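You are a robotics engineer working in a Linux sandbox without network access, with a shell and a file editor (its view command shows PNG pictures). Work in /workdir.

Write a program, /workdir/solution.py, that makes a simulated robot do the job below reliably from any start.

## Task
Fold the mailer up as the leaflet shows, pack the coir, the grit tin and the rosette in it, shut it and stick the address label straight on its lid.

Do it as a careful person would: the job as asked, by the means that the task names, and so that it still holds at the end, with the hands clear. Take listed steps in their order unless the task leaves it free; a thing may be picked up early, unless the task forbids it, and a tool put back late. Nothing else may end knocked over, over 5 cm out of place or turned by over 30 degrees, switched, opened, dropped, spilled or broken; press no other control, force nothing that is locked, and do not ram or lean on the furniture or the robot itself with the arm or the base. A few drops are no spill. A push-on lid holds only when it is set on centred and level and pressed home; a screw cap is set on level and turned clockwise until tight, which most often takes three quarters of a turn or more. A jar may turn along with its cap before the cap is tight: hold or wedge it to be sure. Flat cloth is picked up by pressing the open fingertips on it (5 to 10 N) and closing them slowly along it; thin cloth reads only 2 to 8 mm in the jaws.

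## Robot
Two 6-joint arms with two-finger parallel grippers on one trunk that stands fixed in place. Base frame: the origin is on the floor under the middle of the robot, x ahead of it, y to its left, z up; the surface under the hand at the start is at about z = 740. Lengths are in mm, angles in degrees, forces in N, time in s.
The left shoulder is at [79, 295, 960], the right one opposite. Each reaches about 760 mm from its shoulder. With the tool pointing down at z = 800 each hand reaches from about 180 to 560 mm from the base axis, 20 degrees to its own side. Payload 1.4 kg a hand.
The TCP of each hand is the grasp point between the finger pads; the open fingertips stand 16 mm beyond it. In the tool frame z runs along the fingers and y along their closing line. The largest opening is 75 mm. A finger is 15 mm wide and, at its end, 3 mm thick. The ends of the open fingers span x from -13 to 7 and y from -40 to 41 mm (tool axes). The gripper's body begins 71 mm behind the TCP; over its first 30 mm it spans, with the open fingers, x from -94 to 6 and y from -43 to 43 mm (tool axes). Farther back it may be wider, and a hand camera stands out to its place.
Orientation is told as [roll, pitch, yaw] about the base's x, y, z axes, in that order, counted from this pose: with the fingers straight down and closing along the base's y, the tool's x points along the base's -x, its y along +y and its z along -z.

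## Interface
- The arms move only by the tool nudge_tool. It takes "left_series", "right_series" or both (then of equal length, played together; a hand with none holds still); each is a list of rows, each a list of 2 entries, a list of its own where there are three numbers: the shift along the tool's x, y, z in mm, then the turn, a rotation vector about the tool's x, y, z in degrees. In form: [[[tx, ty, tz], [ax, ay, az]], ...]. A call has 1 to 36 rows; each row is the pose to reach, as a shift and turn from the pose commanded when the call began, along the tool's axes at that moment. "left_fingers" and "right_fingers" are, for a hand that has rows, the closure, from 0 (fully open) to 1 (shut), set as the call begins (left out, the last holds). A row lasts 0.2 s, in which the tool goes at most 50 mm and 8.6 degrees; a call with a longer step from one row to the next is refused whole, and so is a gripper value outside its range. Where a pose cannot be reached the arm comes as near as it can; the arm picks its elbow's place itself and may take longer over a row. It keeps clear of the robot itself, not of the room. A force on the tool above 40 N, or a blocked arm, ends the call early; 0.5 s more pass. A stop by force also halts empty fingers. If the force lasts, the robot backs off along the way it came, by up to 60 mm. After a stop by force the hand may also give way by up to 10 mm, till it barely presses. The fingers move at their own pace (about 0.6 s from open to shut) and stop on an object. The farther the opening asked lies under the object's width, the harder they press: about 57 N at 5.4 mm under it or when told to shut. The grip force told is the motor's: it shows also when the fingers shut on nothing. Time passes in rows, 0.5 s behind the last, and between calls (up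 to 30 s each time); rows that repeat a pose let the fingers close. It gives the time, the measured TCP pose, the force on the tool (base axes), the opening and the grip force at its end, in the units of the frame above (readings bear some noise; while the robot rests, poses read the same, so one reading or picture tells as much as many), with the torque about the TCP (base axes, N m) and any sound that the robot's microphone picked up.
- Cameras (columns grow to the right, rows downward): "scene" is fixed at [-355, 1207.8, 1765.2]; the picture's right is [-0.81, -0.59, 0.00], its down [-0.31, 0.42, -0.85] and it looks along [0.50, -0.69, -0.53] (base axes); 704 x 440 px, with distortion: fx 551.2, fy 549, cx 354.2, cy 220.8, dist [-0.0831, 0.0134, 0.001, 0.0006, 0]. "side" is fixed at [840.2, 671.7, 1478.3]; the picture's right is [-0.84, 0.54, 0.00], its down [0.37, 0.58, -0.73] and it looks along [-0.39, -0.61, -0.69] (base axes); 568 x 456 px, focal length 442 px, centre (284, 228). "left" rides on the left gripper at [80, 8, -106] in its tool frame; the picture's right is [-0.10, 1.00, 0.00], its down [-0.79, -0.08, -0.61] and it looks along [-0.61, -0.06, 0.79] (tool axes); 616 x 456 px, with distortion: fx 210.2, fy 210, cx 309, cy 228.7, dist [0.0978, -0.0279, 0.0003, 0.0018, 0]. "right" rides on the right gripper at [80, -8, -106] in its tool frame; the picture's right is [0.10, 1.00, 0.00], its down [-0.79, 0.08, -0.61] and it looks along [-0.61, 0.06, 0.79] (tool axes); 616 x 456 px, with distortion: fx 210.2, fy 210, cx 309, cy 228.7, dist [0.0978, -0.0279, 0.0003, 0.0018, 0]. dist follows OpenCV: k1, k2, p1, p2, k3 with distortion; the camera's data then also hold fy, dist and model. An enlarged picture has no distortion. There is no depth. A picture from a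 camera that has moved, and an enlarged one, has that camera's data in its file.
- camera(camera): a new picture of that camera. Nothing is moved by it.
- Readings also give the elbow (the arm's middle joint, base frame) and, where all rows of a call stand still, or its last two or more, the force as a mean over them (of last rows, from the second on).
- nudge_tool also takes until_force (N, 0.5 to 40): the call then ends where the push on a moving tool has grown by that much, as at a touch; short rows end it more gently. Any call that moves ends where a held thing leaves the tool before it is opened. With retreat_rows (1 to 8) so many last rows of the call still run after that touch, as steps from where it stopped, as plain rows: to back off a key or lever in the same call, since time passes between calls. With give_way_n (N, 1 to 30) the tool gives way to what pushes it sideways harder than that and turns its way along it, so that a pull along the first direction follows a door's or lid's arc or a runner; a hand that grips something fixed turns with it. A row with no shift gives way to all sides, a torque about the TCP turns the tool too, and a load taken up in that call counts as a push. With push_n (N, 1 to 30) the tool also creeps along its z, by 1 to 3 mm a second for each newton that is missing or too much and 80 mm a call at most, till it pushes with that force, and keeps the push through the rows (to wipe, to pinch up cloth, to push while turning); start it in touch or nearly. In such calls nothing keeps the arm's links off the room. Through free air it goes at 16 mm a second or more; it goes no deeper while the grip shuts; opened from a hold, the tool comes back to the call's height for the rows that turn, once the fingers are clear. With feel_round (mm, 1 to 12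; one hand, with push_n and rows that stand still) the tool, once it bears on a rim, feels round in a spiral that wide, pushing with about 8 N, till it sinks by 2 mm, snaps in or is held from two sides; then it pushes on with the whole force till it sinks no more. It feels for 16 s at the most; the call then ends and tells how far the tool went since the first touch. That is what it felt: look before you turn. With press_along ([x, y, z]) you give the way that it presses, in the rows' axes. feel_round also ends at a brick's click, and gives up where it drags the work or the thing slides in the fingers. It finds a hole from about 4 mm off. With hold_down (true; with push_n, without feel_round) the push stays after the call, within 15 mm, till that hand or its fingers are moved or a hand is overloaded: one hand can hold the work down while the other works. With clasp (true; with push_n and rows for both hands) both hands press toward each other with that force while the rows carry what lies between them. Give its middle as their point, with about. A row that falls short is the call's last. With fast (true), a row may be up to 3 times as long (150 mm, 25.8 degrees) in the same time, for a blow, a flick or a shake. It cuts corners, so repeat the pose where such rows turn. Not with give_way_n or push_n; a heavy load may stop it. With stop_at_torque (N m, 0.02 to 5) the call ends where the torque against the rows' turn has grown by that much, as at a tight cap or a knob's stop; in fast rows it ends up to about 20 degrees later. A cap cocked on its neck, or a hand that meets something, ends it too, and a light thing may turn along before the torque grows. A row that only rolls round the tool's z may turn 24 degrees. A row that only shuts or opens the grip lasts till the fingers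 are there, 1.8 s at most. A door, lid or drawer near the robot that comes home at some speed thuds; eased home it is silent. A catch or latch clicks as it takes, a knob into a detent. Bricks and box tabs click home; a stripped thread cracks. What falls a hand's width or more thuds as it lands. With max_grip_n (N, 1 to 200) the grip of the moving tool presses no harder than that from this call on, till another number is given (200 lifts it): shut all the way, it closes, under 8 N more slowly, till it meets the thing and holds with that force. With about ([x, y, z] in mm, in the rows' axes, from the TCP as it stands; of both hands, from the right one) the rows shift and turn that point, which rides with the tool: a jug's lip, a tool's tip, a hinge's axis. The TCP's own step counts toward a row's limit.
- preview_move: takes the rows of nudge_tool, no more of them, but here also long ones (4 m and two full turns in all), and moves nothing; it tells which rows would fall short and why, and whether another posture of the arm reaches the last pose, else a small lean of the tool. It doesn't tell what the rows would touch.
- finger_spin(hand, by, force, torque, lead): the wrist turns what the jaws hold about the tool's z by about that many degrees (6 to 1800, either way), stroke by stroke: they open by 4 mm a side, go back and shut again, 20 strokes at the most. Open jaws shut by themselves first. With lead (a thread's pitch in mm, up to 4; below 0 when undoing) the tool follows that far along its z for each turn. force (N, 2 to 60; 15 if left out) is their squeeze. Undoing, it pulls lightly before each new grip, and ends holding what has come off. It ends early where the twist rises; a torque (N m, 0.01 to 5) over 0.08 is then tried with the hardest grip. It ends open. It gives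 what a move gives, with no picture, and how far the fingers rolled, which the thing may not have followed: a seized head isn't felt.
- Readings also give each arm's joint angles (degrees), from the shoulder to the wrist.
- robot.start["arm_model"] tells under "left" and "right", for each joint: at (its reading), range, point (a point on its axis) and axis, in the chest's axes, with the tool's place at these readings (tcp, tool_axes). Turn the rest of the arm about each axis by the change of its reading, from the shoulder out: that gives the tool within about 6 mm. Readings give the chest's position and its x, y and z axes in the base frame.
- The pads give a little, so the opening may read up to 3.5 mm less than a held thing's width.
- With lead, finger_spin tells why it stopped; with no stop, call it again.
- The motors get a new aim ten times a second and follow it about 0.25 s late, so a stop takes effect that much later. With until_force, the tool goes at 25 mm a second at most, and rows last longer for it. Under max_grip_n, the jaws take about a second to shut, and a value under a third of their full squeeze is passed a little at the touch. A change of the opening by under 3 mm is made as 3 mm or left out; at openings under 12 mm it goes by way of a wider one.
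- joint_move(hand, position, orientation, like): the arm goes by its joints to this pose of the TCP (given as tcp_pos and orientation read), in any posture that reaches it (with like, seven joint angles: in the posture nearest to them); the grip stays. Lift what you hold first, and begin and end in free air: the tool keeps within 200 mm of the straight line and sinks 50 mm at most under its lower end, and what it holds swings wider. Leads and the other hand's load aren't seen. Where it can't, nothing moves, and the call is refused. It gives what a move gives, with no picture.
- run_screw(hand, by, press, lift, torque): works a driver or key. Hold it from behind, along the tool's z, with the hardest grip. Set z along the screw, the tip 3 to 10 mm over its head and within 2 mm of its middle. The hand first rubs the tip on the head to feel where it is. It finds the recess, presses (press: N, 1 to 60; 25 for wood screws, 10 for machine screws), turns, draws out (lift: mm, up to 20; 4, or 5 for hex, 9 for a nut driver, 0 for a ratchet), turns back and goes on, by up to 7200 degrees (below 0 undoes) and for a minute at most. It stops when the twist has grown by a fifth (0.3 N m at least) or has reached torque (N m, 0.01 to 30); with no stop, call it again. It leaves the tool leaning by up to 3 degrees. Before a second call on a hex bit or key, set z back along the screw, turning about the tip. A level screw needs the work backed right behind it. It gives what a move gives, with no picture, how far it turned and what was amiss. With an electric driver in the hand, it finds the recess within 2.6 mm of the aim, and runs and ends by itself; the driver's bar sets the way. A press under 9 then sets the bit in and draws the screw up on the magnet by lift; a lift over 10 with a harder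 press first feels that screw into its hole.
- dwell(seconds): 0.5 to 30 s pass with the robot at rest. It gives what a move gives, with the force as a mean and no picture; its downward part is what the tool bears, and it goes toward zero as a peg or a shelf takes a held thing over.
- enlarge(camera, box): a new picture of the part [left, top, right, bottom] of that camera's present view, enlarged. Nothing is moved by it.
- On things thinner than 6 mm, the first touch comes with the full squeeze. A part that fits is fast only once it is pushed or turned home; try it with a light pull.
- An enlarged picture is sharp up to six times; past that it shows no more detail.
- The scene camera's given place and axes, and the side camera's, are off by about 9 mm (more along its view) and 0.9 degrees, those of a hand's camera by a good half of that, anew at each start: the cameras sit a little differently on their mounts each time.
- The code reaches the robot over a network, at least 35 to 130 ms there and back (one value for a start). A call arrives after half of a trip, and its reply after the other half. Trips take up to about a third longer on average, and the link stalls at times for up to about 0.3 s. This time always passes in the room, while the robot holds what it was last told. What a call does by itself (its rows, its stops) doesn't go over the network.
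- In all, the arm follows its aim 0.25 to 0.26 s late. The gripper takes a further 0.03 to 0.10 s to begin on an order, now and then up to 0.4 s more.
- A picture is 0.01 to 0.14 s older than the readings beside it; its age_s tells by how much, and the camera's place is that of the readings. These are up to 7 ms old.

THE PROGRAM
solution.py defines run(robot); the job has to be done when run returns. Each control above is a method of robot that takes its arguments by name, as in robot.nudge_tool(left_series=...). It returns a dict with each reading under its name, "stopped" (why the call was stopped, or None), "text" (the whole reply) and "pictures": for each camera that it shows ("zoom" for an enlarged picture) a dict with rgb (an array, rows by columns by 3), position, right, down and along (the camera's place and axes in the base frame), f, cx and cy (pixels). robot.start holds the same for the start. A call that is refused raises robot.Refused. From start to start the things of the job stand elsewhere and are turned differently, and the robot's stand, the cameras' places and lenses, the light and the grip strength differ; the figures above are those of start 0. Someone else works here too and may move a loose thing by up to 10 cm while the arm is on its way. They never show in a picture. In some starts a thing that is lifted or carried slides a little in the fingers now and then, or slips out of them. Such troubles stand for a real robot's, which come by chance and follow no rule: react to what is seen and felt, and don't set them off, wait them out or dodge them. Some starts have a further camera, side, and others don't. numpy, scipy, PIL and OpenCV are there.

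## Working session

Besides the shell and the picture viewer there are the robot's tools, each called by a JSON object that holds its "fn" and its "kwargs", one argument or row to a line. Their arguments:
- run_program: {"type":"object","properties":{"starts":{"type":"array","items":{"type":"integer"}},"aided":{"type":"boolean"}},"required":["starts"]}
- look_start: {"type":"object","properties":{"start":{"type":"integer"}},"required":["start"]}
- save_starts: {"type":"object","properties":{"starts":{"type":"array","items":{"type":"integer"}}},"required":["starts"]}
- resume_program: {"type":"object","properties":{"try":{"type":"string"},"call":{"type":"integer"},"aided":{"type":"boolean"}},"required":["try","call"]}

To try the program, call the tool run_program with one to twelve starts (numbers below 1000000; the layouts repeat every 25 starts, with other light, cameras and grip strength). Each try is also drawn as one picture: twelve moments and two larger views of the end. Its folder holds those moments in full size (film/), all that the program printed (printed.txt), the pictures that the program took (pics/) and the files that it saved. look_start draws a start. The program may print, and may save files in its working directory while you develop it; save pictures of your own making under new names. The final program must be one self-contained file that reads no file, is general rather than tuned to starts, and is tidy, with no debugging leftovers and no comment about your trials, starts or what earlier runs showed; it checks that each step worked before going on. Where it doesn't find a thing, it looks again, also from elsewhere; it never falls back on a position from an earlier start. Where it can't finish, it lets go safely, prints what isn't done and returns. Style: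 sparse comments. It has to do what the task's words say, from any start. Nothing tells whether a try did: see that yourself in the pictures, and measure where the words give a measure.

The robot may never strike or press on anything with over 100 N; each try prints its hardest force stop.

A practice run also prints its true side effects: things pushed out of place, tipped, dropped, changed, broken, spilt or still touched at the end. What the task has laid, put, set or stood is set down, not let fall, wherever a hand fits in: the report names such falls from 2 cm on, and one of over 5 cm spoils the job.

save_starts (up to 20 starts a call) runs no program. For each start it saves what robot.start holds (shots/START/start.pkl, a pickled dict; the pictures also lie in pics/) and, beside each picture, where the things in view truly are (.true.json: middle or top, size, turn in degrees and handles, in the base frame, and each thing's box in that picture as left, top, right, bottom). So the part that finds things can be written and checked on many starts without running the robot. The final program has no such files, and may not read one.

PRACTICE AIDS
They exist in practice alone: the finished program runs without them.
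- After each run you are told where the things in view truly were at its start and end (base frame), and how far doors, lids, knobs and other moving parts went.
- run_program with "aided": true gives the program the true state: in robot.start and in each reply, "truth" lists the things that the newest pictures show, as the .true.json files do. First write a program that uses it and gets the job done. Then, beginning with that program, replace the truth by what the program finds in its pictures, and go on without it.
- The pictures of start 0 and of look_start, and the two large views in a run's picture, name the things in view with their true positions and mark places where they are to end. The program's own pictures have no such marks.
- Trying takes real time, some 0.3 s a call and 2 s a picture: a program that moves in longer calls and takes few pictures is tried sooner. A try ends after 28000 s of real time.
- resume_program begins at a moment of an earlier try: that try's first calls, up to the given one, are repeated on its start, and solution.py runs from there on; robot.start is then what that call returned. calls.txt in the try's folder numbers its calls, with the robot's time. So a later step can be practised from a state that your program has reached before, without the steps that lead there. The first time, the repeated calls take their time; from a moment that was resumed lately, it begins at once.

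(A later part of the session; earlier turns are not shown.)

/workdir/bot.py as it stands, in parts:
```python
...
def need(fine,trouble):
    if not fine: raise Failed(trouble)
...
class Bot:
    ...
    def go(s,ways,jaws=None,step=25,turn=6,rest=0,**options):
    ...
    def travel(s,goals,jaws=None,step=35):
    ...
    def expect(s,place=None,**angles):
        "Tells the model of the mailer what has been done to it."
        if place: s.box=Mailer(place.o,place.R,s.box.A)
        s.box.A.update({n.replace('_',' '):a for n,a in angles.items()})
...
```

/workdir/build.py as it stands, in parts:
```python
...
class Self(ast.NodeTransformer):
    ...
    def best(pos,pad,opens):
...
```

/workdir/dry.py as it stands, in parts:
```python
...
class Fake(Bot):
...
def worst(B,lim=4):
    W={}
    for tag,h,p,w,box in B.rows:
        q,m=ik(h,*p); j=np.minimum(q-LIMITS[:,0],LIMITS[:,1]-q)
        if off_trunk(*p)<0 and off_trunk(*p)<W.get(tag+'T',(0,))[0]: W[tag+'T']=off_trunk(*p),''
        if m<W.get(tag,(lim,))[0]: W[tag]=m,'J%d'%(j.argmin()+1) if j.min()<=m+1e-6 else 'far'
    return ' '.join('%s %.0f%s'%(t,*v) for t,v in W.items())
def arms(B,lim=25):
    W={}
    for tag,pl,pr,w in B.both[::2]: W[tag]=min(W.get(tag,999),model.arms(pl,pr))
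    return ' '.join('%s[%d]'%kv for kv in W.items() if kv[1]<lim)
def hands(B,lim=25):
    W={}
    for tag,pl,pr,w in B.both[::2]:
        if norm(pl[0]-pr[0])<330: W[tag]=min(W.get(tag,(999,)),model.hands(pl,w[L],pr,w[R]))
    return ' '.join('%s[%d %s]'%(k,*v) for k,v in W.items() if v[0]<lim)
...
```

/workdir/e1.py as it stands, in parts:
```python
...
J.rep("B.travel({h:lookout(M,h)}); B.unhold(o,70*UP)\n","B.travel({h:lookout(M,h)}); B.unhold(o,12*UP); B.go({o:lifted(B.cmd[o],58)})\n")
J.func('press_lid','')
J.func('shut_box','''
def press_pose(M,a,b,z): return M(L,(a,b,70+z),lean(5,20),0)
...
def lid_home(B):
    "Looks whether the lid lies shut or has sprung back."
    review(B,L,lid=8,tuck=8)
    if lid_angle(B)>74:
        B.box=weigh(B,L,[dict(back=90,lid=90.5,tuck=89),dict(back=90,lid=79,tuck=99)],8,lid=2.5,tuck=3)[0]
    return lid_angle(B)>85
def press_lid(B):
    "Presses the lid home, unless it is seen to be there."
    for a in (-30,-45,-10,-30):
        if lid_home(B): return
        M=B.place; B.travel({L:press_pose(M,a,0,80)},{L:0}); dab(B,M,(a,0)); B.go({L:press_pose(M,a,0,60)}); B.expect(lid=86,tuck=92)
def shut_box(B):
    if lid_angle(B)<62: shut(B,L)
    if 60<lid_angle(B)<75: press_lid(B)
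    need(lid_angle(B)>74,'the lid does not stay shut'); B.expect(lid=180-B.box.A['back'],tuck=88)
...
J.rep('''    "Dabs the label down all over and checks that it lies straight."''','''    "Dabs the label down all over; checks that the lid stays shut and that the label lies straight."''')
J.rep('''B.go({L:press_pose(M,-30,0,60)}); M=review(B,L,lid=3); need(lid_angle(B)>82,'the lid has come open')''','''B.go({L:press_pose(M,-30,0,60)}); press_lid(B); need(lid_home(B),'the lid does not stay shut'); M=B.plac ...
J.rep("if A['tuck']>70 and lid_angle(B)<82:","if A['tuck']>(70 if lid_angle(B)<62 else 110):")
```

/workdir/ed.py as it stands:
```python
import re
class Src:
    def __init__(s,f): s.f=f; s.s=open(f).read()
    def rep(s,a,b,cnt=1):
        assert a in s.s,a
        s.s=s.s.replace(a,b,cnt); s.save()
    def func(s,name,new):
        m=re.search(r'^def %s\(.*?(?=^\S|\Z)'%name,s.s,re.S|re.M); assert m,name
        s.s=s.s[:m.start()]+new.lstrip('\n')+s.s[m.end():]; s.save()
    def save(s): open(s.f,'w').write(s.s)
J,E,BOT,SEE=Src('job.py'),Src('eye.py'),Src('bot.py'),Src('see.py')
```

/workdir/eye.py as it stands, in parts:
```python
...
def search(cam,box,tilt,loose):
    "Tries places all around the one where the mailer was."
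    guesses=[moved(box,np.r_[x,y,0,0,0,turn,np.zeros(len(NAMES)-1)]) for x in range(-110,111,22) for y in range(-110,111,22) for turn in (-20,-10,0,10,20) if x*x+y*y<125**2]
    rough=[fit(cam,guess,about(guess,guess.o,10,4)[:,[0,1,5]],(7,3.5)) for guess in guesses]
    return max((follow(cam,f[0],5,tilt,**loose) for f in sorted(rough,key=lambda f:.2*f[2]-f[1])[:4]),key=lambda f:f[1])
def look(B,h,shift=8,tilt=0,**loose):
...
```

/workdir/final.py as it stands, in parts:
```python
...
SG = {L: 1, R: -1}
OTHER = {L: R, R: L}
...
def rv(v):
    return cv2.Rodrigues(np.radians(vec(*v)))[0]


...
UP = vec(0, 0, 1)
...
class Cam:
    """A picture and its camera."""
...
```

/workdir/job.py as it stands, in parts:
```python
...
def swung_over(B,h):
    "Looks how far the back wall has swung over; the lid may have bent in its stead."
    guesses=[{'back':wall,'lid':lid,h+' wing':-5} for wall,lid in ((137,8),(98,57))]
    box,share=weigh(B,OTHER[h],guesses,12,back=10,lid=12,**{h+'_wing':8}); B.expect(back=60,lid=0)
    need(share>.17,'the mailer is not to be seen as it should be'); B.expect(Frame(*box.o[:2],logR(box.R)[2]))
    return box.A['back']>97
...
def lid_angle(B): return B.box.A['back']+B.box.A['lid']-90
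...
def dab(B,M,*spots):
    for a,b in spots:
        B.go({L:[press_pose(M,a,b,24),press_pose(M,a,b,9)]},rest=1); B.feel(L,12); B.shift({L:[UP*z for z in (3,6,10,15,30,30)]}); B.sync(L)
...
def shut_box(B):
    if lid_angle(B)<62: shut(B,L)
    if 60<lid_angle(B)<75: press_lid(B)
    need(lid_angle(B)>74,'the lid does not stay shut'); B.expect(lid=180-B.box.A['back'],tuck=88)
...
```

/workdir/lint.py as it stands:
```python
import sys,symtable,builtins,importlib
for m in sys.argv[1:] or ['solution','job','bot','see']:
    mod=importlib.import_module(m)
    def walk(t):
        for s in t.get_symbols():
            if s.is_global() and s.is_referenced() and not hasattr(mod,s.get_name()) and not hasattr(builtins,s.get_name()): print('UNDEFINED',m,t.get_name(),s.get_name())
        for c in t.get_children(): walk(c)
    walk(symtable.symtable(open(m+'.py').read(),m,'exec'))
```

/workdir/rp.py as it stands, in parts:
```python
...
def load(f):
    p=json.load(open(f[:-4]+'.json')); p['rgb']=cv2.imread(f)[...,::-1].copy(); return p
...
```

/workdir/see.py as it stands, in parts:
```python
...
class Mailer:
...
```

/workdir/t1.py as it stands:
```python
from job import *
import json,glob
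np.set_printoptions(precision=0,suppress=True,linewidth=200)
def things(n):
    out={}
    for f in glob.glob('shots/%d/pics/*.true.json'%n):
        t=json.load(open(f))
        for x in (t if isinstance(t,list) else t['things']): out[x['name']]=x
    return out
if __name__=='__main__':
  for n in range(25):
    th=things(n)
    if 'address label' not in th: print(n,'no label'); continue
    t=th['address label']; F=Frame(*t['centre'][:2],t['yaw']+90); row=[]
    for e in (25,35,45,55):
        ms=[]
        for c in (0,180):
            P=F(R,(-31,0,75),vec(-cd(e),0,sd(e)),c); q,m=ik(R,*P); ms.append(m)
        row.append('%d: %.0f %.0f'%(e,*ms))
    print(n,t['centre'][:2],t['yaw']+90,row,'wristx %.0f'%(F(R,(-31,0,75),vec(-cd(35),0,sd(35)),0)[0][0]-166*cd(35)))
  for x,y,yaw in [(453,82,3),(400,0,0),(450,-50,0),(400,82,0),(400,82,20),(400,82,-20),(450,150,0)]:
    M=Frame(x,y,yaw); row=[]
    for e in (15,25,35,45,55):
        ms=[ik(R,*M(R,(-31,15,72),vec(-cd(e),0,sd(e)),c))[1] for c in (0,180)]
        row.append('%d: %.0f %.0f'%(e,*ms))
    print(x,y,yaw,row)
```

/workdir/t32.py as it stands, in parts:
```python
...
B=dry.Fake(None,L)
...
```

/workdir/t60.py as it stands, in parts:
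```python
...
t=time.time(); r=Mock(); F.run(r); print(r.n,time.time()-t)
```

```bash
cd /workdir && cat > e2.py <<'E'
from ed import *
J.func('press_lid','''
def press_lid(B):
    "Presses the lid home as long as it is seen to stand off; tells whether it stays."
    for a in (-30,-45,-10):
        if lid_home(B): return True
        M=B.place; B.travel({L:press_pose(M,a,0,80)},{L:0}); dab(B,M,(a,0)); B.go({L:press_pose(M,a,0,60)}); B.expect(lid=86,tuck=92)
    return lid_home(B)
''')
J.rep("press_lid(B); need(lid_home(B),'the lid does not stay shut'); M=B.place","need(press_lid(B),'the lid does not stay shut'); M=B.place")
E
python3 e2.py; python3 - <<'E'
import glob,re
out=[]
for r in sorted(glob.glob('/workdir/runs/17[69]_*')+glob.glob('/workdir/runs/18[012]_*')):
    try: t=open(r+'/log.txt').read()
    except Exception: continue
    if '== crease_back' not in t: continue
    s=t[t.index('== crease_back'):]; s=s[:s.index('==',5)] if '==' in s[5:] else s
    zs=[]
    for l in s.split('\n'):
        m=re.findall(r' ([LR]) (-?\d+) (-?\d+) (-?\d+) F \S+ \S+ \S+ w([\d.]+)',l)
        if len(m)==2: zs.append(min(int(v[3]) for v in m))
    out.append(min(zs,default=-1))
print(sorted(out))
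E
cat t62.py; cat t60.py; cat build.py
```

```text
[-1, -1, -1, 14, 15, 16, 16, 16, 16, 16, 16, 16, 16, 16, 16, 16, 17, 17, 17, 17, 17, 17, 17, 17, 17, 17, 17, 17, 17, 17, 17, 17, 17, 17, 17, 17, 17, 17, 18, 18, 18, 18, 18, 18, 18, 18, 18, 18, 18, 18, 18, 18, 18, 19, 19, 21, 22, 24, 26, 27]
from dry import *
import t1,dev,time,sys
from t32 import EDGE_Y
f=lambda M:'%.0f,%.0f,%.0f'%(*M.o[:2],M.yaw)
for n in (map(int,sys.argv[1:]) if sys.argv[1:] else range(25)):
    th=t1.things(n); m=th['mailer']
    B=Fake(Mailer((*m['centre'][:2],740),rv(UP*(m['yaw']+90))),None,th); B.things=obstacles(B); job.print=lambda *a:None; out=[]; B.wall=-EDGE_Y[n]
    take_wing(B); a=f(B.place); job.print=lambda *v:(v[0]=="lag") and print("  via %.0f"%(v[4][1]-(v[2][1]+y0)/2),end=" "); y0=B.place.o[1]; B.rows=[]; B.both=[]; raise_back(B); M=B.place; b=f(M); crease_back(B)
    card=(Mailer(M.o,M.R,{'back':46}).edges(M.o)[0]-M.o)@M.R; card=card[(card[:,2]<60)&(abs(card[:,1])>104)]
    print(n,B.first[0],a,b,'clear %.0f'%clearance(B,M,card),'|',worst(B,5),'|',arms(B,20),'|',hands(B,20),'|',room_gaps(B,th,10))
import pickle,sys,time,numpy as np
import final as F, importlib.util
sys.path.insert(0,'keep'); import see_182 as S
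for n in ('449','464','503'):
    h,rgb,o,R_,f_,c,dist,box,shift,tilt,loose,true,_=pickle.load(open('runs/182_start123/looks/%s.pkl'%n,'rb')); out=[]
    for m in (S,F):
        cam=m.Cam(dict(rgb=rgb,position=o,right=R_[:,0],down=R_[:,1],along=R_[:,2],f=f_[0],fy=f_[1],cx=c[0],cy=c[1],dist=dist))
        r=m.follow(cam,m.Mailer(box.o,box.R,box.A),shift,tilt,**loose); out.append((r[0].o.round(3),round(r[1],4),round(r[0].A['lid'],3)))
    print(out)
import glob
start=pickle.load(open(sorted(glob.glob('shots/*/start.pkl'))[0],'rb'))
class Mock:
    class Refused(Exception): pass
    def __init__(s): s.start=start; s.n=0
    def __getattr__(s,name):
        def call(**k): s.n+=1; return dict(start,stopped=None,text='')
        return call
t=time.time(); r=Mock(); F.run(r); print(r.n,time.time()-t)
"Builds the self-contained program from the modules."
import ast,re,sys,tokenize,io
HEAD='''"""Folds a mailer, packs three goods in it, shuts it and labels it.

The flat blank serves as a calibration target for both arms. From then on, a hinged model of the
mailer is fitted to the hand cameras' pictures, and all moves are planned in the mailer's own axes.
"""
import re

import cv2
import numpy as np
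from scipy.ndimage import gaussian_filter1d
from scipy.optimize import least_squares
from scipy.spatial.transform import Rotation
'''
TITLES={'kin':'The arms','see':'Pictures and the model of the mailer','bot':'Moving the hands','eye':'Finding things','job':'The job'}
WIDTH=110
class Self(ast.NodeTransformer):
    def visit_ClassDef(s,node):
        for n in ast.walk(node):
            if isinstance(n,ast.Name) and n.id=='s': n.id='self'
            if isinstance(n,ast.arg) and n.arg=='s': n.arg='self'
        return node
def wrap(line):
    "Breaks a long line after commas, or before keywords, as far outside as can be."
    if len(line)<=WIDTH or line.lstrip().startswith(('#','"""')): return [line]
    indent=len(line)-len(line.lstrip()); toks=[]; stack=[]
    try:
        for t in tokenize.generate_tokens(io.StringIO(line.lstrip()).readline): toks.append(t)
    except (tokenize.TokenError,IndentationError): pass
    cuts=[]
    for t in toks:
        a,b=t.start[1]+indent,t.end[1]+indent
        if t.type==tokenize.OP and t.string in '([{': stack.append(b); cuts.append((b,tuple(stack),2.6))
        elif t.type==tokenize.OP and t.string in ')]}': stack.pop()
        elif stack and t.string==',' and t.type==tokenize.OP: cuts.append((b+1,tuple(stack),0))
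        elif stack and t.type==tokenize.NAME and t.string in ('for','if','else','and','or'): cuts.append((a,tuple(stack),-.3 if t.string=='for' else .3))
        elif stack and t.type==tokenize.OP and t.string in ('+','-','&') and line[b]==' ': cuts.append((a,tuple(stack),.7))
    import functools
    @functools.cache
    def best(pos,pad,opens):
        if len(line)-pos+pad<=WIDTH: return 0,(' '*pad+line[pos:],)
        found=(1000+len(line)-pos+pad,(' '*pad+line[pos:],))
        for at,st,cost in cuts:
            if at<=pos+6 or at-pos+pad>WIDTH+1: continue
            cols=dict(opens); cols.update({o:o-pos+pad for o in st if o>pos})
            if at==st[-1]: cols[at]=(pad if pad else indent)+4
            new=cols[st[-1]]
            if new>WIDTH-25: continue
            c,rest=best(at,new,tuple((o,cols[o]) for o in st)); c+=3+cost+1.1*len(st)+(WIDTH-(at-pos+pad))/90+max(0,new-60)/12
            if c<found[0]: found=c,((' '*pad+line[pos:at]).rstrip(),)+rest
        return found
    return list(best(0,0,())[1])
out=[HEAD]
for m,title in TITLES.items():
    src=[l for l in open(m+'.py').read().split('\n') if not l.endswith('#D') and not re.match(r'(from|import) ',l)]
    src=[re.sub(r'^(\s*)#(.*)',lambda g:g[1]+'COMMENT(%r)'%g[2],l) for l in src]
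    tree=Self().visit(ast.parse('\n'.join(src))); tree.body=[n for n in tree.body if getattr(n,'name','')!='draw']
    text='\n\n# ---- %s ----\n'%title; prev='def'; glue=False
    for n in tree.body:
        kind='def' if isinstance(n,(ast.FunctionDef,ast.ClassDef)) else 'other'; code=ast.unparse(n)
        code=re.sub(r'\n\n+(\s{8,}def )',r'\n\1',code); code=re.sub(r'(?<=:)\n\n(    def )',r'\n\1',code)
        text+=('' if glue else '\n\n' if 'def' in (kind,prev) else '')+code+'\n'; prev=kind; glue=code.startswith('COMMENT')
    out.append(text.replace('----\n\n\n','----\n\n',1))
text=re.sub(r'COMMENT\((.*)\)$',lambda g:'#'+ast.literal_eval(g[1]),''.join(out),flags=re.M)
text='\n'.join(part for line in text.split('\n') for part in wrap(line))
ast.parse(text); open(sys.argv[1] if sys.argv[1:] else 'final.py','w').write(text)
print(len(text.split('\n')),'lines;',sum(len(l)>WIDTH for l in text.split('\n')),'long')
```

```bash
cd /workdir && cat > t69.py <<'E'
import pickle, job, eye
from job import *
class S(Bot):
    def __init__(s,box,cam): s.box=box; s.cam=cam; s.err=None
    def shot(s,h): return type('X',(),{'view':lambda _,e:s.cam})()
    def judge(s,*a): pass
job.review=lambda B,h,**k: look(B,h,**k)
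for r,k in (('181_start36',569),('181_start36',594),('181_start36',653),('182_start102',538),('182_start102',597),('180_start82',465),('181_start40',550)):
    h,rgb,o,Rr,f,c,dist,box,shift,tilt,loose,true,_=pickle.load(open('runs/%s/looks/%03d.pkl'%(r,k),'rb'))
    cam=Cam(dict(rgb=rgb,position=o,right=Rr[:,0],down=Rr[:,1],along=Rr[:,2],f=f[0],fy=f[1],cx=c[0],cy=c[1],dist=dist)); B=S(box,cam)
    print(r,k,lid_home(B),round(lid_angle(B)),round(true.A['lid']))
import re
for r in ('182_start102','181_start36'):
    k=int(re.search(r'^(\d+) crease_back:\d+ LOOK',open('runs/'+r+'/log.txt').read(),re.M)[1])
    h,rgb,o,Rr,f,c,dist,box,shift,tilt,loose,true,_=pickle.load(open('runs/%s/looks/%03d.pkl'%(r,k),'rb'))
    cam=Cam(dict(rgb=rgb,position=o,right=Rr[:,0],down=Rr[:,1],along=Rr[:,2],f=f[0],fy=f[1],cx=c[0],cy=c[1],dist=dist)); B=S(box,cam)
    print(r,swung_over(B,OTHER[h]),B.place.o,true.o)
E
python3 t69.py; cat > t70.py <<'E'
from dry import *
calls=[0]
def lid_home(B): calls[0]+=1; return calls[0]%4==0
job.lid_home=lid_home
A={'front':90,'back':90,'lid':-5,'tuck':50}
for h in SG: A|={h+' front ear':90,h+' back ear':90,h+' outer':90,h+' top':88,h+' inner':92,h+' wing':85}
for place in ((404,14,2),(410,0,30),(410,-40,-30),(380,60,45)):
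    B=Fake(Mailer((*place[:2],740),rv(UP*place[2]),A),L); B.things=[]
    if place[2]==2: shut_box(B)
    B.expect(lid=90,tuck=89); press_lid(B); print(place,worst(B,5),'|',arms(B),'|',hands(B))
E
python3 t70.py; python3 build.py && python3 t60.py 2>&1 | tail -8 && python3 lint.py job eye bot
```

```text
181_start36 569 False 79 78
181_start36 594 False 78 78
181_start36 653 True 91 91
182_start102 538 False 79 79
182_start102 597 True 90 91
180_start82 465 True 91 91
181_start40 550 False 80 80
182_start102 True [409.77576241 -37.69382305 740.        ] [410.02239881 -35.9477065  740.        ]
181_start36 True [399.79092087  33.77562883 740.        ] [397.05814638  36.5149937  740.        ]
(404, 14, 2)  |  | shut:541[12 fin+/body] shut:542[16 tip+/body] shut:543[19 tip+/body]
(410, 0, 30)  |  | 
(410, -40, -30) press_lid:559L -0J4 |  | 
(380, 60, 45)  |  | 
2511 lines; 2 long
[(array([401.44 ,  12.138, 740.   ]), np.float64(0.575), np.float64(-3.541)), (array([401.44 ,  12.138, 740.   ]), np.float64(0.575), np.float64(-3.541))]
[(array([401.541,  11.136, 740.   ]), np.float64(0.4986), np.float64(45.385)), (array([401.541,  11.136, 740.   ]), np.float64(0.4986), np.float64(45.385))]
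[(array([478.71 ,   8.462, 740.   ]), np.float64(0.4218), np.float64(73.095)), (array([478.71 ,   8.462, 740.   ]), np.float64(0.4218), np.float64(73.095))]
finding the things: not found: grit tin, rosette
finding the things: not found: grit tin, rosette
finding the things: not found: grit tin, rosette
not done: finding the things; raising the back wall; the front wall, the ears and the first side wall; the second side wall; setting the box down; packing; shutting the box; sticking the label on; pressing the label down
189 46.33469104766846
```

```bash
cd /workdir && awk 'length>110{print FILENAME": "FNR": "$0}' final.py
```

```text
final.py: 1068:     """The mailer and the share of edges found, from the guess at its angles that fits a hand's picture best."""
final.py: 1172:     """A place halfway to T by which the mailer, and a hand that holds it in this pose, keep off the things around."""
```

```bash
cd /workdir && python3 - <<'E'
from ed import *
E.rep("The mailer and the share of edges found, from the guess at its angles that fits a hand's picture best.","The mailer and the share of edges found, from the guess that fits a hand's picture best.")
J.rep("A place halfway to T by which the mailer, and a hand that holds it in this pose, keep off the things around.","A place halfway to T by which the mailer, held in this pose, keeps off the things around.")
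E
python3 build.py && python3 lint.py job eye bot; python3 -c "import ast;ast.parse(open('final.py').read())" && cp final.py solution.py && for m in job eye bot see kin; do cp $m.py keep/${m}_184.py; done; cp final.py keep/final_184.py; grep -n "judge\|sabotage\|print(" solution.py
```

```text
2511 lines; 0 long
486:    """Outlines of the patches that have a thing's colour, judged against the wood's."""
2506:            print(todo[0] + ':', trouble)
2509:        print('not done:', '; '.join(todo))
```

{"fn": "run_program", "kwargs": {
  "starts": [1012,1013,1014,1015,1016,1017,1018,1019,1020,1029,1034,1036]
}}

```text
start 1012: the program ran to its end; ended at 1057 s after 596 calls; force stops 0; side effects: none; picture: runs/184_start1012/film.png
truly, at the start (base frame, mm): mailer middle [385.0, 26.0, 741.0], turned -52.0 degrees; coir middle [550.0, 373.0, 760.0], turned -93.0 degrees; mailer inside top [388.0, 28.0, 743.0], turned -52.0 degrees; grit tin middle [465.0, 378.0, 760.0], turned -93.0 degrees; rosette middle [382.0, 385.0, 766.0], turned -93.0 degrees; address label middle [439.0, -302.0, 815.0], turned -67.0 degrees; mailer front wall middle [308.0, -35.0, 741.0], turned to 0.0 degrees (shut 90.0, open 0.0); mailer left front ear middle [228.0, 66.0, 741.0], turned to -0.0 degrees (shut 90.0, open 0.0); mailer left outer wall middle [299.0, 134.0, 741.0], turned to 0.0 degrees (shut 90.0, open 0.0); mailer left wall top middle [275.0, 164.0, 741.0], turned to 0.0 degrees (shut 90.0, open 0.0); mailer right front ear middle [389.0, -135.0, 741.0], turned to -0.0 degrees (shut 90.0, open 0.0); mailer left inner wall middle [252.0, 193.0, 741.0], turned to 0.0 degrees (shut 90.0, open 0.0); mailer back wall middle [462.0, 87.0, 741.0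], turned to -0.0 degrees (shut 90.0, open 0.0); mailer right outer wall middle [471.0, -82.0, 741.0], turned to 0.0 degrees (shut 90.0, open 0.0); mailer left back ear middle [381.0, 187.0, 741.0], turned to 0.0 degrees (shut 90.0, open 0.0); mailer right wall top middle [494.0, -112.0, 741.0], turned to 0.0 degrees (shut 90.0, open 0.0)
truly, at the end (base frame, mm): mailer middle [406.0, 0.0, 741.0], turned -66.0 degrees; coir middle [427.0, -49.0, 754.0], turned 114.0 degrees; mailer inside top [410.0, 2.0, 743.0], turned -66.0 degrees; grit tin middle [402.0, 6.0, 754.0], turned -129.0 degrees; rosette middle [378.0, 56.0, 760.0], turned -99.0 degrees; address label middle [407.0, -3.0, 810.0], turned -67.0 degrees; mailer left wall top middle [365.0, 92.0, 811.0], turned to 81.6 degrees (shut 90.0, open 0.0); label feeder middle [473.0, -288.0, 777.0], turned -67.0 degrees; mailer right wall top middle [447.0, -91.0, 811.0], turned to 84.9 degrees (shut 90.0, open 0.0); mailer right front ear middle [414.0, -106.0, 775.0], turned to 89.6 degrees (shut 90.0, open 0.0); mailer left outer wall middle [364.0, 95.0, 776.0], turned to 89.7 degrees (shut 90.0, open 0.0); mailer left front ear middle [333.0, 77.0, 775.0], turned to 89.6 degrees (shut 90.0, open 0.0); mailer left lid wing middle [369.0, 85.0, 782.0], turned to 89.2 degrees (shut 90.0, open 0.0); mailer left inner wall middle [367.0, 88.0, 777.0], turned to 97.8 degrees (shut 90.0, open 0.0); mailer left back ear middle [397.0, 106.0, 774.0], turned to 89.6 degrees (shut 90.0, open 0.0); mailer right outer wall middle [448.0, -94.0, 776.0], turned to 89.6 degrees (shut 90.0, open 0.0)
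truly, parts that move: mailer front wall turns from 90 (shut) to 0 (open) degrees: 0 at the start, 0 to 90.7 on the way, 89.3 at the end; mailer left front ear turns from 90 (shut) to 0 (open) degrees: -0 at the start, -0 to 172 on the way, 89.6 at the end; mailer left outer wall turns from 90 (shut) to 0 (open) degrees: 0 at the start, -0.2 to 90.4 on the way, 89.7 at the end; mailer left wall top turns from 90 (shut) to 0 (open) degrees: 0 at the start, -0.2 to 99.2 on the way, 81.6 at the end; mailer right front ear turns from 90 (shut) to 0 (open) degrees: -0 at the start, -1.5 to 172 on the way, 89.6 at the end; mailer left inner wall turns from 90 (shut) to 0 (open) degrees: 0 at the start, -0.4 to 104.8 on the way, 97.8 at the end; mailer back wall turns from 90 (shut) to 0 (open) degrees: -0 at the start, -0.1 to 162.5 on the way, 91 at the end; mailer right outer wall turns from 90 (shut) to 0 (open) degrees: 0 at the start, 0 to 90.4 on the way, 89.6 at the end

start 1013: the program ran to its end; ended at 1077 s after 643 calls; force stops 0; side effects: none; picture: runs/184_start1013/film.png
truly, at the start (base frame, mm): mailer middle [409.0, 68.0, 741.0], turned -92.0 degrees; coir middle [368.0, 440.0, 760.0], turned 103.0 degrees; mailer inside top [413.0, 68.0, 743.0], turned -92.0 degrees; grit tin middle [451.0, 459.0, 760.0], turned 103.0 degrees; rosette middle [533.0, 477.0, 766.0], turned 103.0 degrees; address label middle [503.0, -289.0, 815.0], turned -79.0 degrees; label feeder middle [539.0, -282.0, 777.0], turned -79.0 degrees; mailer right inner wall middle [403.0, -145.0, 741.0], turned to 0.0 degrees (shut 90.0, open 0.0); mailer right wall top middle [404.0, -107.0, 741.0], turned to 0.0 degrees (shut 90.0, open 0.0); mailer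 right front ear middle [308.0, -58.0, 741.0], turned to -0.0 degrees (shut 90.0, open 0.0); mailer right outer wall middle [405.0, -70.0, 741.0], turned to 0.0 degrees (shut 90.0, open 0.0); goods board middle [451.0, 459.0, 744.0], turned 103.0 degrees; mailer right back ear middle [502.0, -63.0, 741.0], turned to 0.0 degrees (shut 90.0, open 0.0); mailer left inner wall middle [415.0, 281.0, 741.0], turned to 0.0 degrees (shut 90.0, open 0.0); mailer left front ear middle [315.0, 200.0, 741.0], turned to -0.0 degrees (shut 90.0, open 0.0)
truly, at the end (base frame, mm): mailer middle [421.0, 0.0, 741.0], turned -73.0 degrees; coir middle [429.0, -45.0, 754.0], turned -74.0 degrees; grit tin middle [416.0, 13.0, 754.0], turned 61.0 degrees; rosette middle [399.0, 67.0, 760.0], turned 76.0 degrees; address label middle [423.0, -2.0, 810.0], turned -72.0 degrees; mailer left wall top middle [391.0, 96.0, 811.0], turned to 82.5 degrees (shut 90.0, open 0.0); mailer right wall top middle [451.0, -95.0, 811.0], turned to 78.8 degrees (shut 90.0, open 0.0); mailer right front ear middle [417.0, -106.0, 775.0], turned to 89.6 degrees (shut 90.0, open 0.0); mailer left front ear middle [358.0, 85.0, 775.0], turned to 89.6 degrees (shut 90.0, open 0.0); mailer left outer wall middle [391.0, 99.0, 776.0], turned to 89.6 degrees (shut 90.0, open 0.0); mailer left lid wing middle [394.0, 89.0, 783.0], turned to 89.2 degrees (shut 90.0, open 0.0); mailer left inner wall middle [393.0, 92.0, 777.0], turned to 96.8 degrees (shut 90.0, open 0.0); mailer right outer wall middle [452.0, -98.0, 776.0], turned to 89.7 degrees (shut 90.0, open 0.0); mailer right lid wing middle [449.0, -88.0, 783.0], turned to 89.2 degrees (shut 90.0, open 0.0); mailer right inner wall middle [450.0, -92.0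, 778.0], turned to 100.5 degrees (shut 90.0, open 0.0); mailer left back ear middle [425.0, 106.0, 774.0], turned to 89.6 degrees (shut 90.0, open 0.0)
truly, parts that move: mailer right inner wall turns from 90 (shut) to 0 (open) degrees: 0 at the start, -0.9 to 112.9 on the way, 100.5 at the end; mailer right wall top turns from 90 (shut) to 0 (open) degrees: 0 at the start, -0.7 to 82.9 on the way, 78.8 at the end; mailer right front ear turns from 90 (shut) to 0 (open) degrees: -0 at the start, -1.3 to 166.1 on the way, 89.6 at the end; mailer right outer wall turns from 90 (shut) to 0 (open) degrees: 0 at the start, 0 to 90.4 on the way, 89.7 at the end; mailer right back ear turns from 90 (shut) to 0 (open) degrees: 0 at the start, -78.8 to 172 on the way, 89.6 at the end; mailer left inner wall turns from 90 (shut) to 0 (open) degrees: 0 at the start, -0.7 to 110.9 on the way, 96.8 at the end; mailer left front ear turns from 90 (shut) to 0 (open) degrees: -0 at the start, -0 to 172 on the way, 89.6 at the end; mailer left wall top turns from 90 (shut) to 0 (open) degrees: 0 at the start, -0.7 to 98.7 on the way, 82.5 at the end

start 1014: the program ran to its end; ended at 1085 s after 641 calls; force stops 0; side effects: none; picture: runs/184_start1014/film.png
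truly, at the start (base frame, mm): mailer middle [463.0, 151.0, 741.0], turned -66.0 degrees; coir middle [369.0, 458.0, 760.0], turned 97.0 degrees; mailer inside top [466.0, 153.0, 743.0], turned -66.0 degrees; grit tin middle [453.0, 468.0, 760.0], turned 97.0 degrees; rosette middle [536.0, 477.0, 766.0], turned 97.0 degrees; address label middle [467.0, -310.0, 815.0], turned -80.0 degrees; label feeder middle [503.0, -303.0, 777.0], turned -80.0 degrees; mailer left inner wall middle [377.0, 346.0, 741.0], turned to 0.0 degrees (shut 90.0, open 0.0); goods board middle [453.0, 468.0, 744.0], turned 97.0 degrees; mailer left wall top middle [392.0, 312.0, 741.0], turned to 0.0 degrees (shut 90.0, open 0.0); mailer right front ear middle [426.0, -6.0, 741.0], turned to -0.0 degrees (shut 90.0, open 0.0); mailer left front ear middle [322.0, 229.0, 741.0], turned to -0.0 degrees (shut 90.0, open 0.0); mailer left outer wall middle [407.0, 277.0, 741.0], turned to 0.0 degrees (shut 90.0, open 0.0)
truly, at the end (base frame, mm): mailer middle [405.0, -3.0, 741.0], turned -75.0 degrees; coir middle [413.0, -47.0, 754.0], turned -75.0 degrees; mailer inside top [409.0, -2.0, 743.0], turned -75.0 degrees; grit tin middle [399.0, 10.0, 754.0], turned 37.0 degrees; rosette middle [385.0, 61.0, 760.0], turned 115.0 degrees; address label middle [404.0, -2.0, 810.0], turned -75.0 degrees; mailer left wall top middle [380.0, 94.0, 811.0], turned to 85.1 degrees (shut 90.0, open 0.0); mailer right wall top middle [431.0, -100.0, 811.0], turned to 79.8 degrees (shut 90.0, open 0.0); mailer right front ear middle [397.0, -109.0, 775.0], turned to 89.6 degrees (shut 90.0, open 0.0); mailer left front ear middle [345.0, 85.0, 775.0], turned to 89.6 degrees (shut 90.0, open 0.0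); mailer left outer wall middle [379.0, 97.0, 776.0], turned to 89.6 degrees (shut 90.0, open 0.0); mailer left lid wing middle [382.0, 87.0, 782.0], turned to 89.2 degrees (shut 90.0, open 0.0); mailer left inner wall middle [381.0, 90.0, 777.0], turned to 94.3 degrees (shut 90.0, open 0.0); mailer right outer wall middle [432.0, -103.0, 776.0], turned to 89.7 degrees (shut 90.0, open 0.0); mailer right lid wing middle [429.0, -92.0, 782.0], turned to 89.2 degrees (shut 90.0, open 0.0); mailer right inner wall middle [430.0, -96.0, 778.0], turned to 99.5 degrees (shut 90.0, open 0.0)
truly, parts that move: mailer left inner wall turns from 90 (shut) to 0 (open) degrees: 0 at the start, -7.8 to 108.2 on the way, 94.3 at the end; mailer left wall top turns from 90 (shut) to 0 (open) degrees: 0 at the start, -8 to 98.3 on the way, 85.1 at the end; mailer right front ear turns from 90 (shut) to 0 (open) degrees: -0 at the start, -1.3 to 168 on the way, 89.6 at the end; mailer left front ear turns from 90 (shut) to 0 (open) degrees: -0 at the start, -0 to 172 on the way, 89.6 at the end; mailer left outer wall turns from 90 (shut) to 0 (open) degrees: 0 at the start, -0.3 to 90.4 on the way, 89.6 at the end; mailer front wall turns from 90 (shut) to 0 (open) degrees: 0 at the start, 0 to 90.2 on the way, 89.3 at the end; mailer left back ear turns from 90 (shut) to 0 (open) degrees: 0 at the start, -78.8 to 172 on the way, 89.6 at the end; mailer back wall turns from 90 (shut) to 0 (open) degrees: -0 at the start, -0.3 to 162.7 on the way, 91 at the end

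start 1015: the program ran to its end; ended at 1022 s after 601 calls; force stops 0; side effects: none; picture: runs/184_start1015/film.png
truly, at the start (base frame, mm): mailer middle [368.0, 19.0, 741.0], turned -91.0 degrees; coir middle [482.0, 425.0, 760.0], turned -83.0 degrees; mailer inside top [372.0, 19.0, 743.0], turned -91.0 degrees; grit tin middle [398.0, 415.0, 760.0], turned -83.0 degrees; rosette middle [315.0, 407.0, 766.0], turned -83.0 degrees; address label middle [375.0, -320.0, 815.0], turned -100.0 degrees; mailer front wall middle [269.0, 20.0, 741.0], turned to 0.0 degrees (shut 90.0, open 0.0); mailer right front ear middle [269.0, -109.0, 741.0], turned to -0.0 degrees (shut 90.0, open 0.0); mailer right outer wall middle [366.0, -119.0, 741.0], turned to 0.0 degrees (shut 90.0, open 0.0); mailer left inner wall middle [370.0, 232.0, 741.0], turned to 0.0 degrees (shut 90.0, open 0.0); mailer right wall top middle [365.0, -157.0, 741.0], turned to 0.0 degrees (shut 90.0, open 0.0); mailer left front ear middle [272.0, 149.0, 741.0], turned to -0.0 degrees (shut 90.0, open 0.0); mailer left wall top middle [370.0, 195.0, 741.0], turned to 0.0 degrees (shut 90.0, open 0.0); mailer left outer wall middle [369.0, 157.0, 741.0], turned to 0.0 degrees (shut 90.0, open 0.0); mailer back wall middle [466.0, 18.0, 741.0], turned to -0.0 degrees (shut 90.0, open 0.0); mailer right inner wall middle [365.0, -194.0, 741.0], turned to 0.0 degrees (shut 90.0, open 0.0)
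truly, at the end (base frame, mm): mailer middle [405.0, 57.0, 741.0], turned -75.0 degrees; coir middle [412.0, 5.0, 754.0], turned -76.0 degrees; mailer inside top [409.0, 58.0, 743.0], turned -75.0 degrees; grit tin middle [402.0, 63.0, 754.0], turned -131.0 degrees; rosette middle [386.0, 111.0, 760.0], turned -102.0 degrees; address label middle [406.0, 59.0, 810.0], turned -77.0 degrees; mailer left wall top middle [379.0, 154.0, 811.0], turned to 81.8 degrees (shut 90.0, open 0.0); mailer right wall top middle [430.0, -40.0, 811.0], turned to 80.7 degrees (shut 90.0, open 0.0); mailer right front ear middle [396.0, -49.0, 775.0], turned to 89.6 degrees (shut 90.0, open 0.0); mailer left front ear middle [345.0, 145.0, 775.0], turned to 89.6 degrees (shut 90.0, open 0.0); mailer left outer wall middle [379.0, 157.0, 776.0], turned to 89.7 degrees (shut 90.0, open 0.0); mailer right outer wall middle [431.0, -43.0, 776.0], turned to 89.7 degrees (shut 90.0, open 0.0); mailer left lid wing middle [382.0, 146.0, 782.0], turned to 89.2 degrees (shut 90.0, open 0.0); mailer right lid wing middle [429.0, -32.0, 782.0], turned to 89.2 degrees (shut 90.0, open 0.0); mailer left inner wall middle [380.0, 150.0, 777.0], turned to 97.5 degrees (shut 90.0, open 0.0); mailer right inner wall middle [429.0, -36.0, 778.0], turned to 98.6 degrees (shut 90.0, open 0.0)
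truly, parts that move: mailer front wall turns from 90 (shut) to 0 (open) degrees: 0 at the start, 0 to 92.2 on the way, 89.3 at the end; mailer right front ear turns from 90 (shut) to 0 (open) degrees: -0 at the start, -0 to 163.1 on the way, 89.6 at the end; mailer right outer wall turns from 90 (shut) to 0 (open) degrees: 0 at the start, -0.1 to 90.4 on the way, 89.7 at the end; mailer left inner wall turns from 90 (shut) to 0 (open) degrees: 0 at the start, -0.2 to 101.9 on the way, 97.5 at the end; mailer right wall top turns from 90 (shut) to 0 (open) degrees: 0 at the start, -0.3 to 84.3 on the way, 80.7 at the end; mailer left front ear turns from 90 (shut) to 0 (open) degrees: -0 at the start, -0 to 172 on the way, 89.6 at the end; mailer left wall top turns from 90 (shut) to 0 (open) degrees: 0 at the start, 0 to 99.2 on the way, 81.8 at the end; mailer left outer wall turns from 90 (shut) to 0 (open) degrees: 0 at the start, -0.2 to 90.4 on the way, 89.7 at the end

start 1016: the program ran to its end; ended at 1428 s after 833 calls; force stops 0; side effects: none; picture: runs/184_start1016/film.png
truly, at the start (base frame, mm): mailer middle [346.0, 28.0, 741.0], turned -115.0 degrees; coir middle [275.0, 333.0, 760.0], turned 115.0 degrees; mailer inside top [350.0, 27.0, 743.0], turned -115.0 degrees; grit tin middle [351.0, 370.0, 760.0], turned 115.0 degrees; rosette middle [427.0, 404.0, 766.0], turned 115.0 degrees; address label middle [423.0, -392.0, 815.0], turned -69.0 degrees; mailer front wall middle [257.0, 69.0, 741.0], turned to 0.0 degrees (shut 90.0, open 0.0); mailer right front ear middle [204.0, -48.0, 741.0], turned to -0.0 degrees (shut 90.0, open 0.0); mailer right outer wall middle [289.0, -97.0, 741.0], turned to 0.0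 degrees (shut 90.0, open 0.0); mailer right wall top middle [273.0, -131.0, 741.0], turned to 0.0 degrees (shut 90.0, open 0.0); goods board middle [351.0, 370.0, 744.0], turned 115.0 degrees; mailer right inner wall middle [258.0, -165.0, 741.0], turned to 0.0 degrees (shut 90.0, open 0.0); mailer back wall middle [436.0, -13.0, 741.0], turned to -0.0 degrees (shut 90.0, open 0.0); mailer right back ear middle [381.0, -129.0, 741.0], turned to 0.0 degrees (shut 90.0, open 0.0); mailer left front ear middle [311.0, 186.0, 741.0], turned to -0.0 degrees (shut 90.0, open 0.0); mailer left inner wall middle [435.0, 222.0, 741.0], turned to 0.0 degrees (shut 90.0, open 0.0)
truly, at the end (base frame, mm): mailer middle [395.0, -14.0, 741.0], turned -85.0 degrees; coir middle [397.0, -75.0, 754.0], turned 95.0 degrees; mailer inside top [399.0, -14.0, 743.0], turned -85.0 degrees; grit tin middle [390.0, -10.0, 754.0], turned 89.0 degrees; rosette middle [388.0, 50.0, 760.0], turned 91.0 degrees; address label middle [403.0, -14.0, 825.0], turned -85.0 degrees; mailer right wall top middle [403.0, -114.0, 811.0], turned to 74.8 degrees (shut 90.0, open 0.0); mailer left wall top middle [387.0, 85.0, 811.0], turned to 82.5 degrees (shut 90.0, open 0.0); mailer right lid wing middle [399.0, -107.0, 800.0], turned to 88.9 degrees (shut 90.0, open 0.0); mailer left lid wing middle [383.0, 77.0, 800.0], turned to 88.9 degrees (shut 90.0, open 0.0); mailer right front ear middle [368.0, -117.0, 775.0], turned to 89.6 degrees (shut 90.0, open 0.0); mailer right outer wall middle [404.0, -118.0, 776.0], turned to 89.8 degrees (shut 90.0, open 0.0); mailer right inner wall middle [403.0, -111.0, 778.0], turned to 104.4 degrees (shut 90.0, open 0.0); mailer left front ear middle [352.0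, 82.0, 775.0], turned to 89.6 degrees (shut 90.0, open 0.0); mailer left outer wall middle [387.0, 89.0, 776.0], turned to 89.6 degrees (shut 90.0, open 0.0); mailer left inner wall middle [387.0, 82.0, 777.0], turned to 96.9 degrees (shut 90.0, open 0.0)
truly, parts that move: mailer front wall turns from 90 (shut) to 0 (open) degrees: 0 at the start, 0 to 91.1 on the way, 89.6 at the end; mailer right front ear turns from 90 (shut) to 0 (open) degrees: -0 at the start, -0 to 165.6 on the way, 89.6 at the end; mailer right outer wall turns from 90 (shut) to 0 (open) degrees: 0 at the start, 0 to 90.5 on the way, 89.8 at the end; mailer right wall top turns from 90 (shut) to 0 (open) degrees: 0 at the start, -0.1 to 81.3 on the way, 74.8 at the end; mailer right inner wall turns from 90 (shut) to 0 (open) degrees: 0 at the start, -0.2 to 116.1 on the way, 104.4 at the end; mailer back wall turns from 90 (shut) to 0 (open) degrees: -0 at the start, -0.2 to 162.1 on the way, 90.6 at the end; mailer right back ear turns from 90 (shut) to 0 (open) degrees: 0 at the start, -77.1 to 172 on the way, 89.6 at the end; mailer left front ear turns from 90 (shut) to 0 (open) degrees: -0 at the start, -0 to 172 on the way, 89.6 at the end
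pressing the label down: the lid does not stay shut
pressing the label down: the lid does not stay shut
pressing the label down: the lid does not stay shut
not done: pressing the label down

start 1017: the program ran to its end; ended at 1674 s after 1225 calls; force stops 0; side effects: none; picture: runs/184_start1017/film.png
truly, at the start (base frame, mm): mailer middle [335.0, -7.0, 741.0], turned -113.0 degrees; coir middle [224.0, 290.0, 760.0], turned 103.0 degrees; mailer inside top [339.0, -9.0, 743.0], turned -113.0 degrees; grit tin middle [307.0, 308.0, 760.0], turned 103.0 degrees; rosette middle [389.0, 325.0, 766.0], turned 103.0 degrees; address label middle [401.0, -362.0, 815.0], turned -119.0 degrees; goods board middle [307.0, 308.0, 744.0], turned 103.0 degrees; mailer right outer wall middle [282.0, -134.0, 741.0], turned to 0.0 degrees (shut 90.0, open 0.0); mailer front wall middle [245.0, 31.0, 741.0], turned to 0.0 degrees (shut 90.0, open 0.0); mailer right front ear middle [196.0, -88.0, 741.0], turned to -0.0 degrees (shut 90.0, open 0.0); mailer left inner wall middle [418.0, 189.0, 741.0], turned to 0.0 degrees (shut 90.0, open 0.0); mailer right wall top middle [267.0, -169.0, 741.0], turned to 0.0 degrees (shut 90.0, open 0.0); mailer left wall top middle [403.0, 155.0, 741.0], turned to 0.0 degrees (shut 90.0, open 0.0); mailer right back ear middle [375.0, -164.0, 741.0], turned to 0.0 degrees (shut 90.0, open 0.0); mailer back wall middle [426.0, -45.0, 741.0], turned to -0.0 degrees (shut 90.0, open 0.0); mailer right inner wall middle [253.0, -204.0, 741.0], turned to 0.0 degrees (shut 90.0, open 0.0)
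truly, at the end (base frame, mm): mailer middle [416.0, 22.0, 741.0], turned -88.0 degrees; coir middle [224.0, 290.0, 760.0], turned 103.0 degrees; mailer inside top [420.0, 22.0, 743.0], turned -88.0 degrees; grit tin middle [307.0, 308.0, 760.0], turned 103.0 degrees; rosette middle [389.0, 325.0, 766.0], turned 103.0 degrees; address label middle [401.0, -362.0, 815.0], turned -119.0 degrees; mailer right lid wing middle [498.0, -93.0, 872.0], turned to 3.4 degrees (shut 90.0, open 0.0); mailer right wall top middle [420.0, -78.0, 811.0], turned to 83.1 degrees (shut 90.0, open 0.0); mailer right front ear middle [385.0, -80.0, 775.0], turned to 89.6 degrees (shut 90.0, open 0.0); mailer right outer wall middle [420.0, -82.0, 776.0], turned to 89.6 degrees (shut 90.0, open 0.0); mailer right inner wall middle [420.0, -74.0, 777.0], turned to 96.2 degrees (shut 90.0, open 0.0); mailer right back ear middle [455.0, -77.0, 775.0], turned to 89.6 degrees (shut 90.0, open 0.0); label feeder middle [434.0, -379.0, 777.0], turned -119.0 degrees; goods board middle [307.0, 308.0, 744.0], turned 103.0 degrees; mailer lid middle [494.0, 25.0, 871.0], turned to -13.8 degrees (shut 90.0, open 0.0); mailer tuck flap middle [516.0, 26.0, 962.0], turned to 0.1 degrees (shut 90.0, open 0.0)
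truly, parts that move: mailer right outer wall turns from 90 (shut) to 0 (open) degrees: 0 at the start, -0.1 to 90.4 on the way, 89.6 at the end; mailer front wall turns from 90 (shut) to 0 (open) degrees: 0 at the start, 0 to 89.1 on the way, 89.1 at the end; mailer right front ear turns from 90 (shut) to 0 (open) degrees: -0 at the start, -0 to 172 on the way, 89.6 at the end; mailer left inner wall turns from 90 (shut) to 0 (open) degrees: 0 at the start, -0.1 to 109.9 on the way, 101 at the end; mailer right wall top turns from 90 (shut) to 0 (open) degrees: 0 at the start, 0 to 99.3 on the way, 83.1 at the end; mailer left wall top turns from 90 (shut) to 0 (open) degrees: 0 at the start, 0 to 81.1 on the way, 78.2 at the end; mailer right back ear turns from 90 (shut) to 0 (open) degrees: 0 at the start, -78.6 to 172 on the way, 89.6 at the end; mailer back wall turns from 90 (shut) to 0 (open) degrees: -0 at the start, -0.1 to 162.6 on the way, 90.4 at the end
packing: not packed: coir, grit tin, rosette
packing: not packed: coir, grit tin, rosette
packing: not packed: coir, grit tin, rosette
not done: packing; shutting the box; sticking the label on; pressing the label down

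start 1018: the program ran to its end; ended at 1188 s after 520 calls; force stops 6, the hardest at 48 N; side effects: none; picture: runs/184_start1018/film.png
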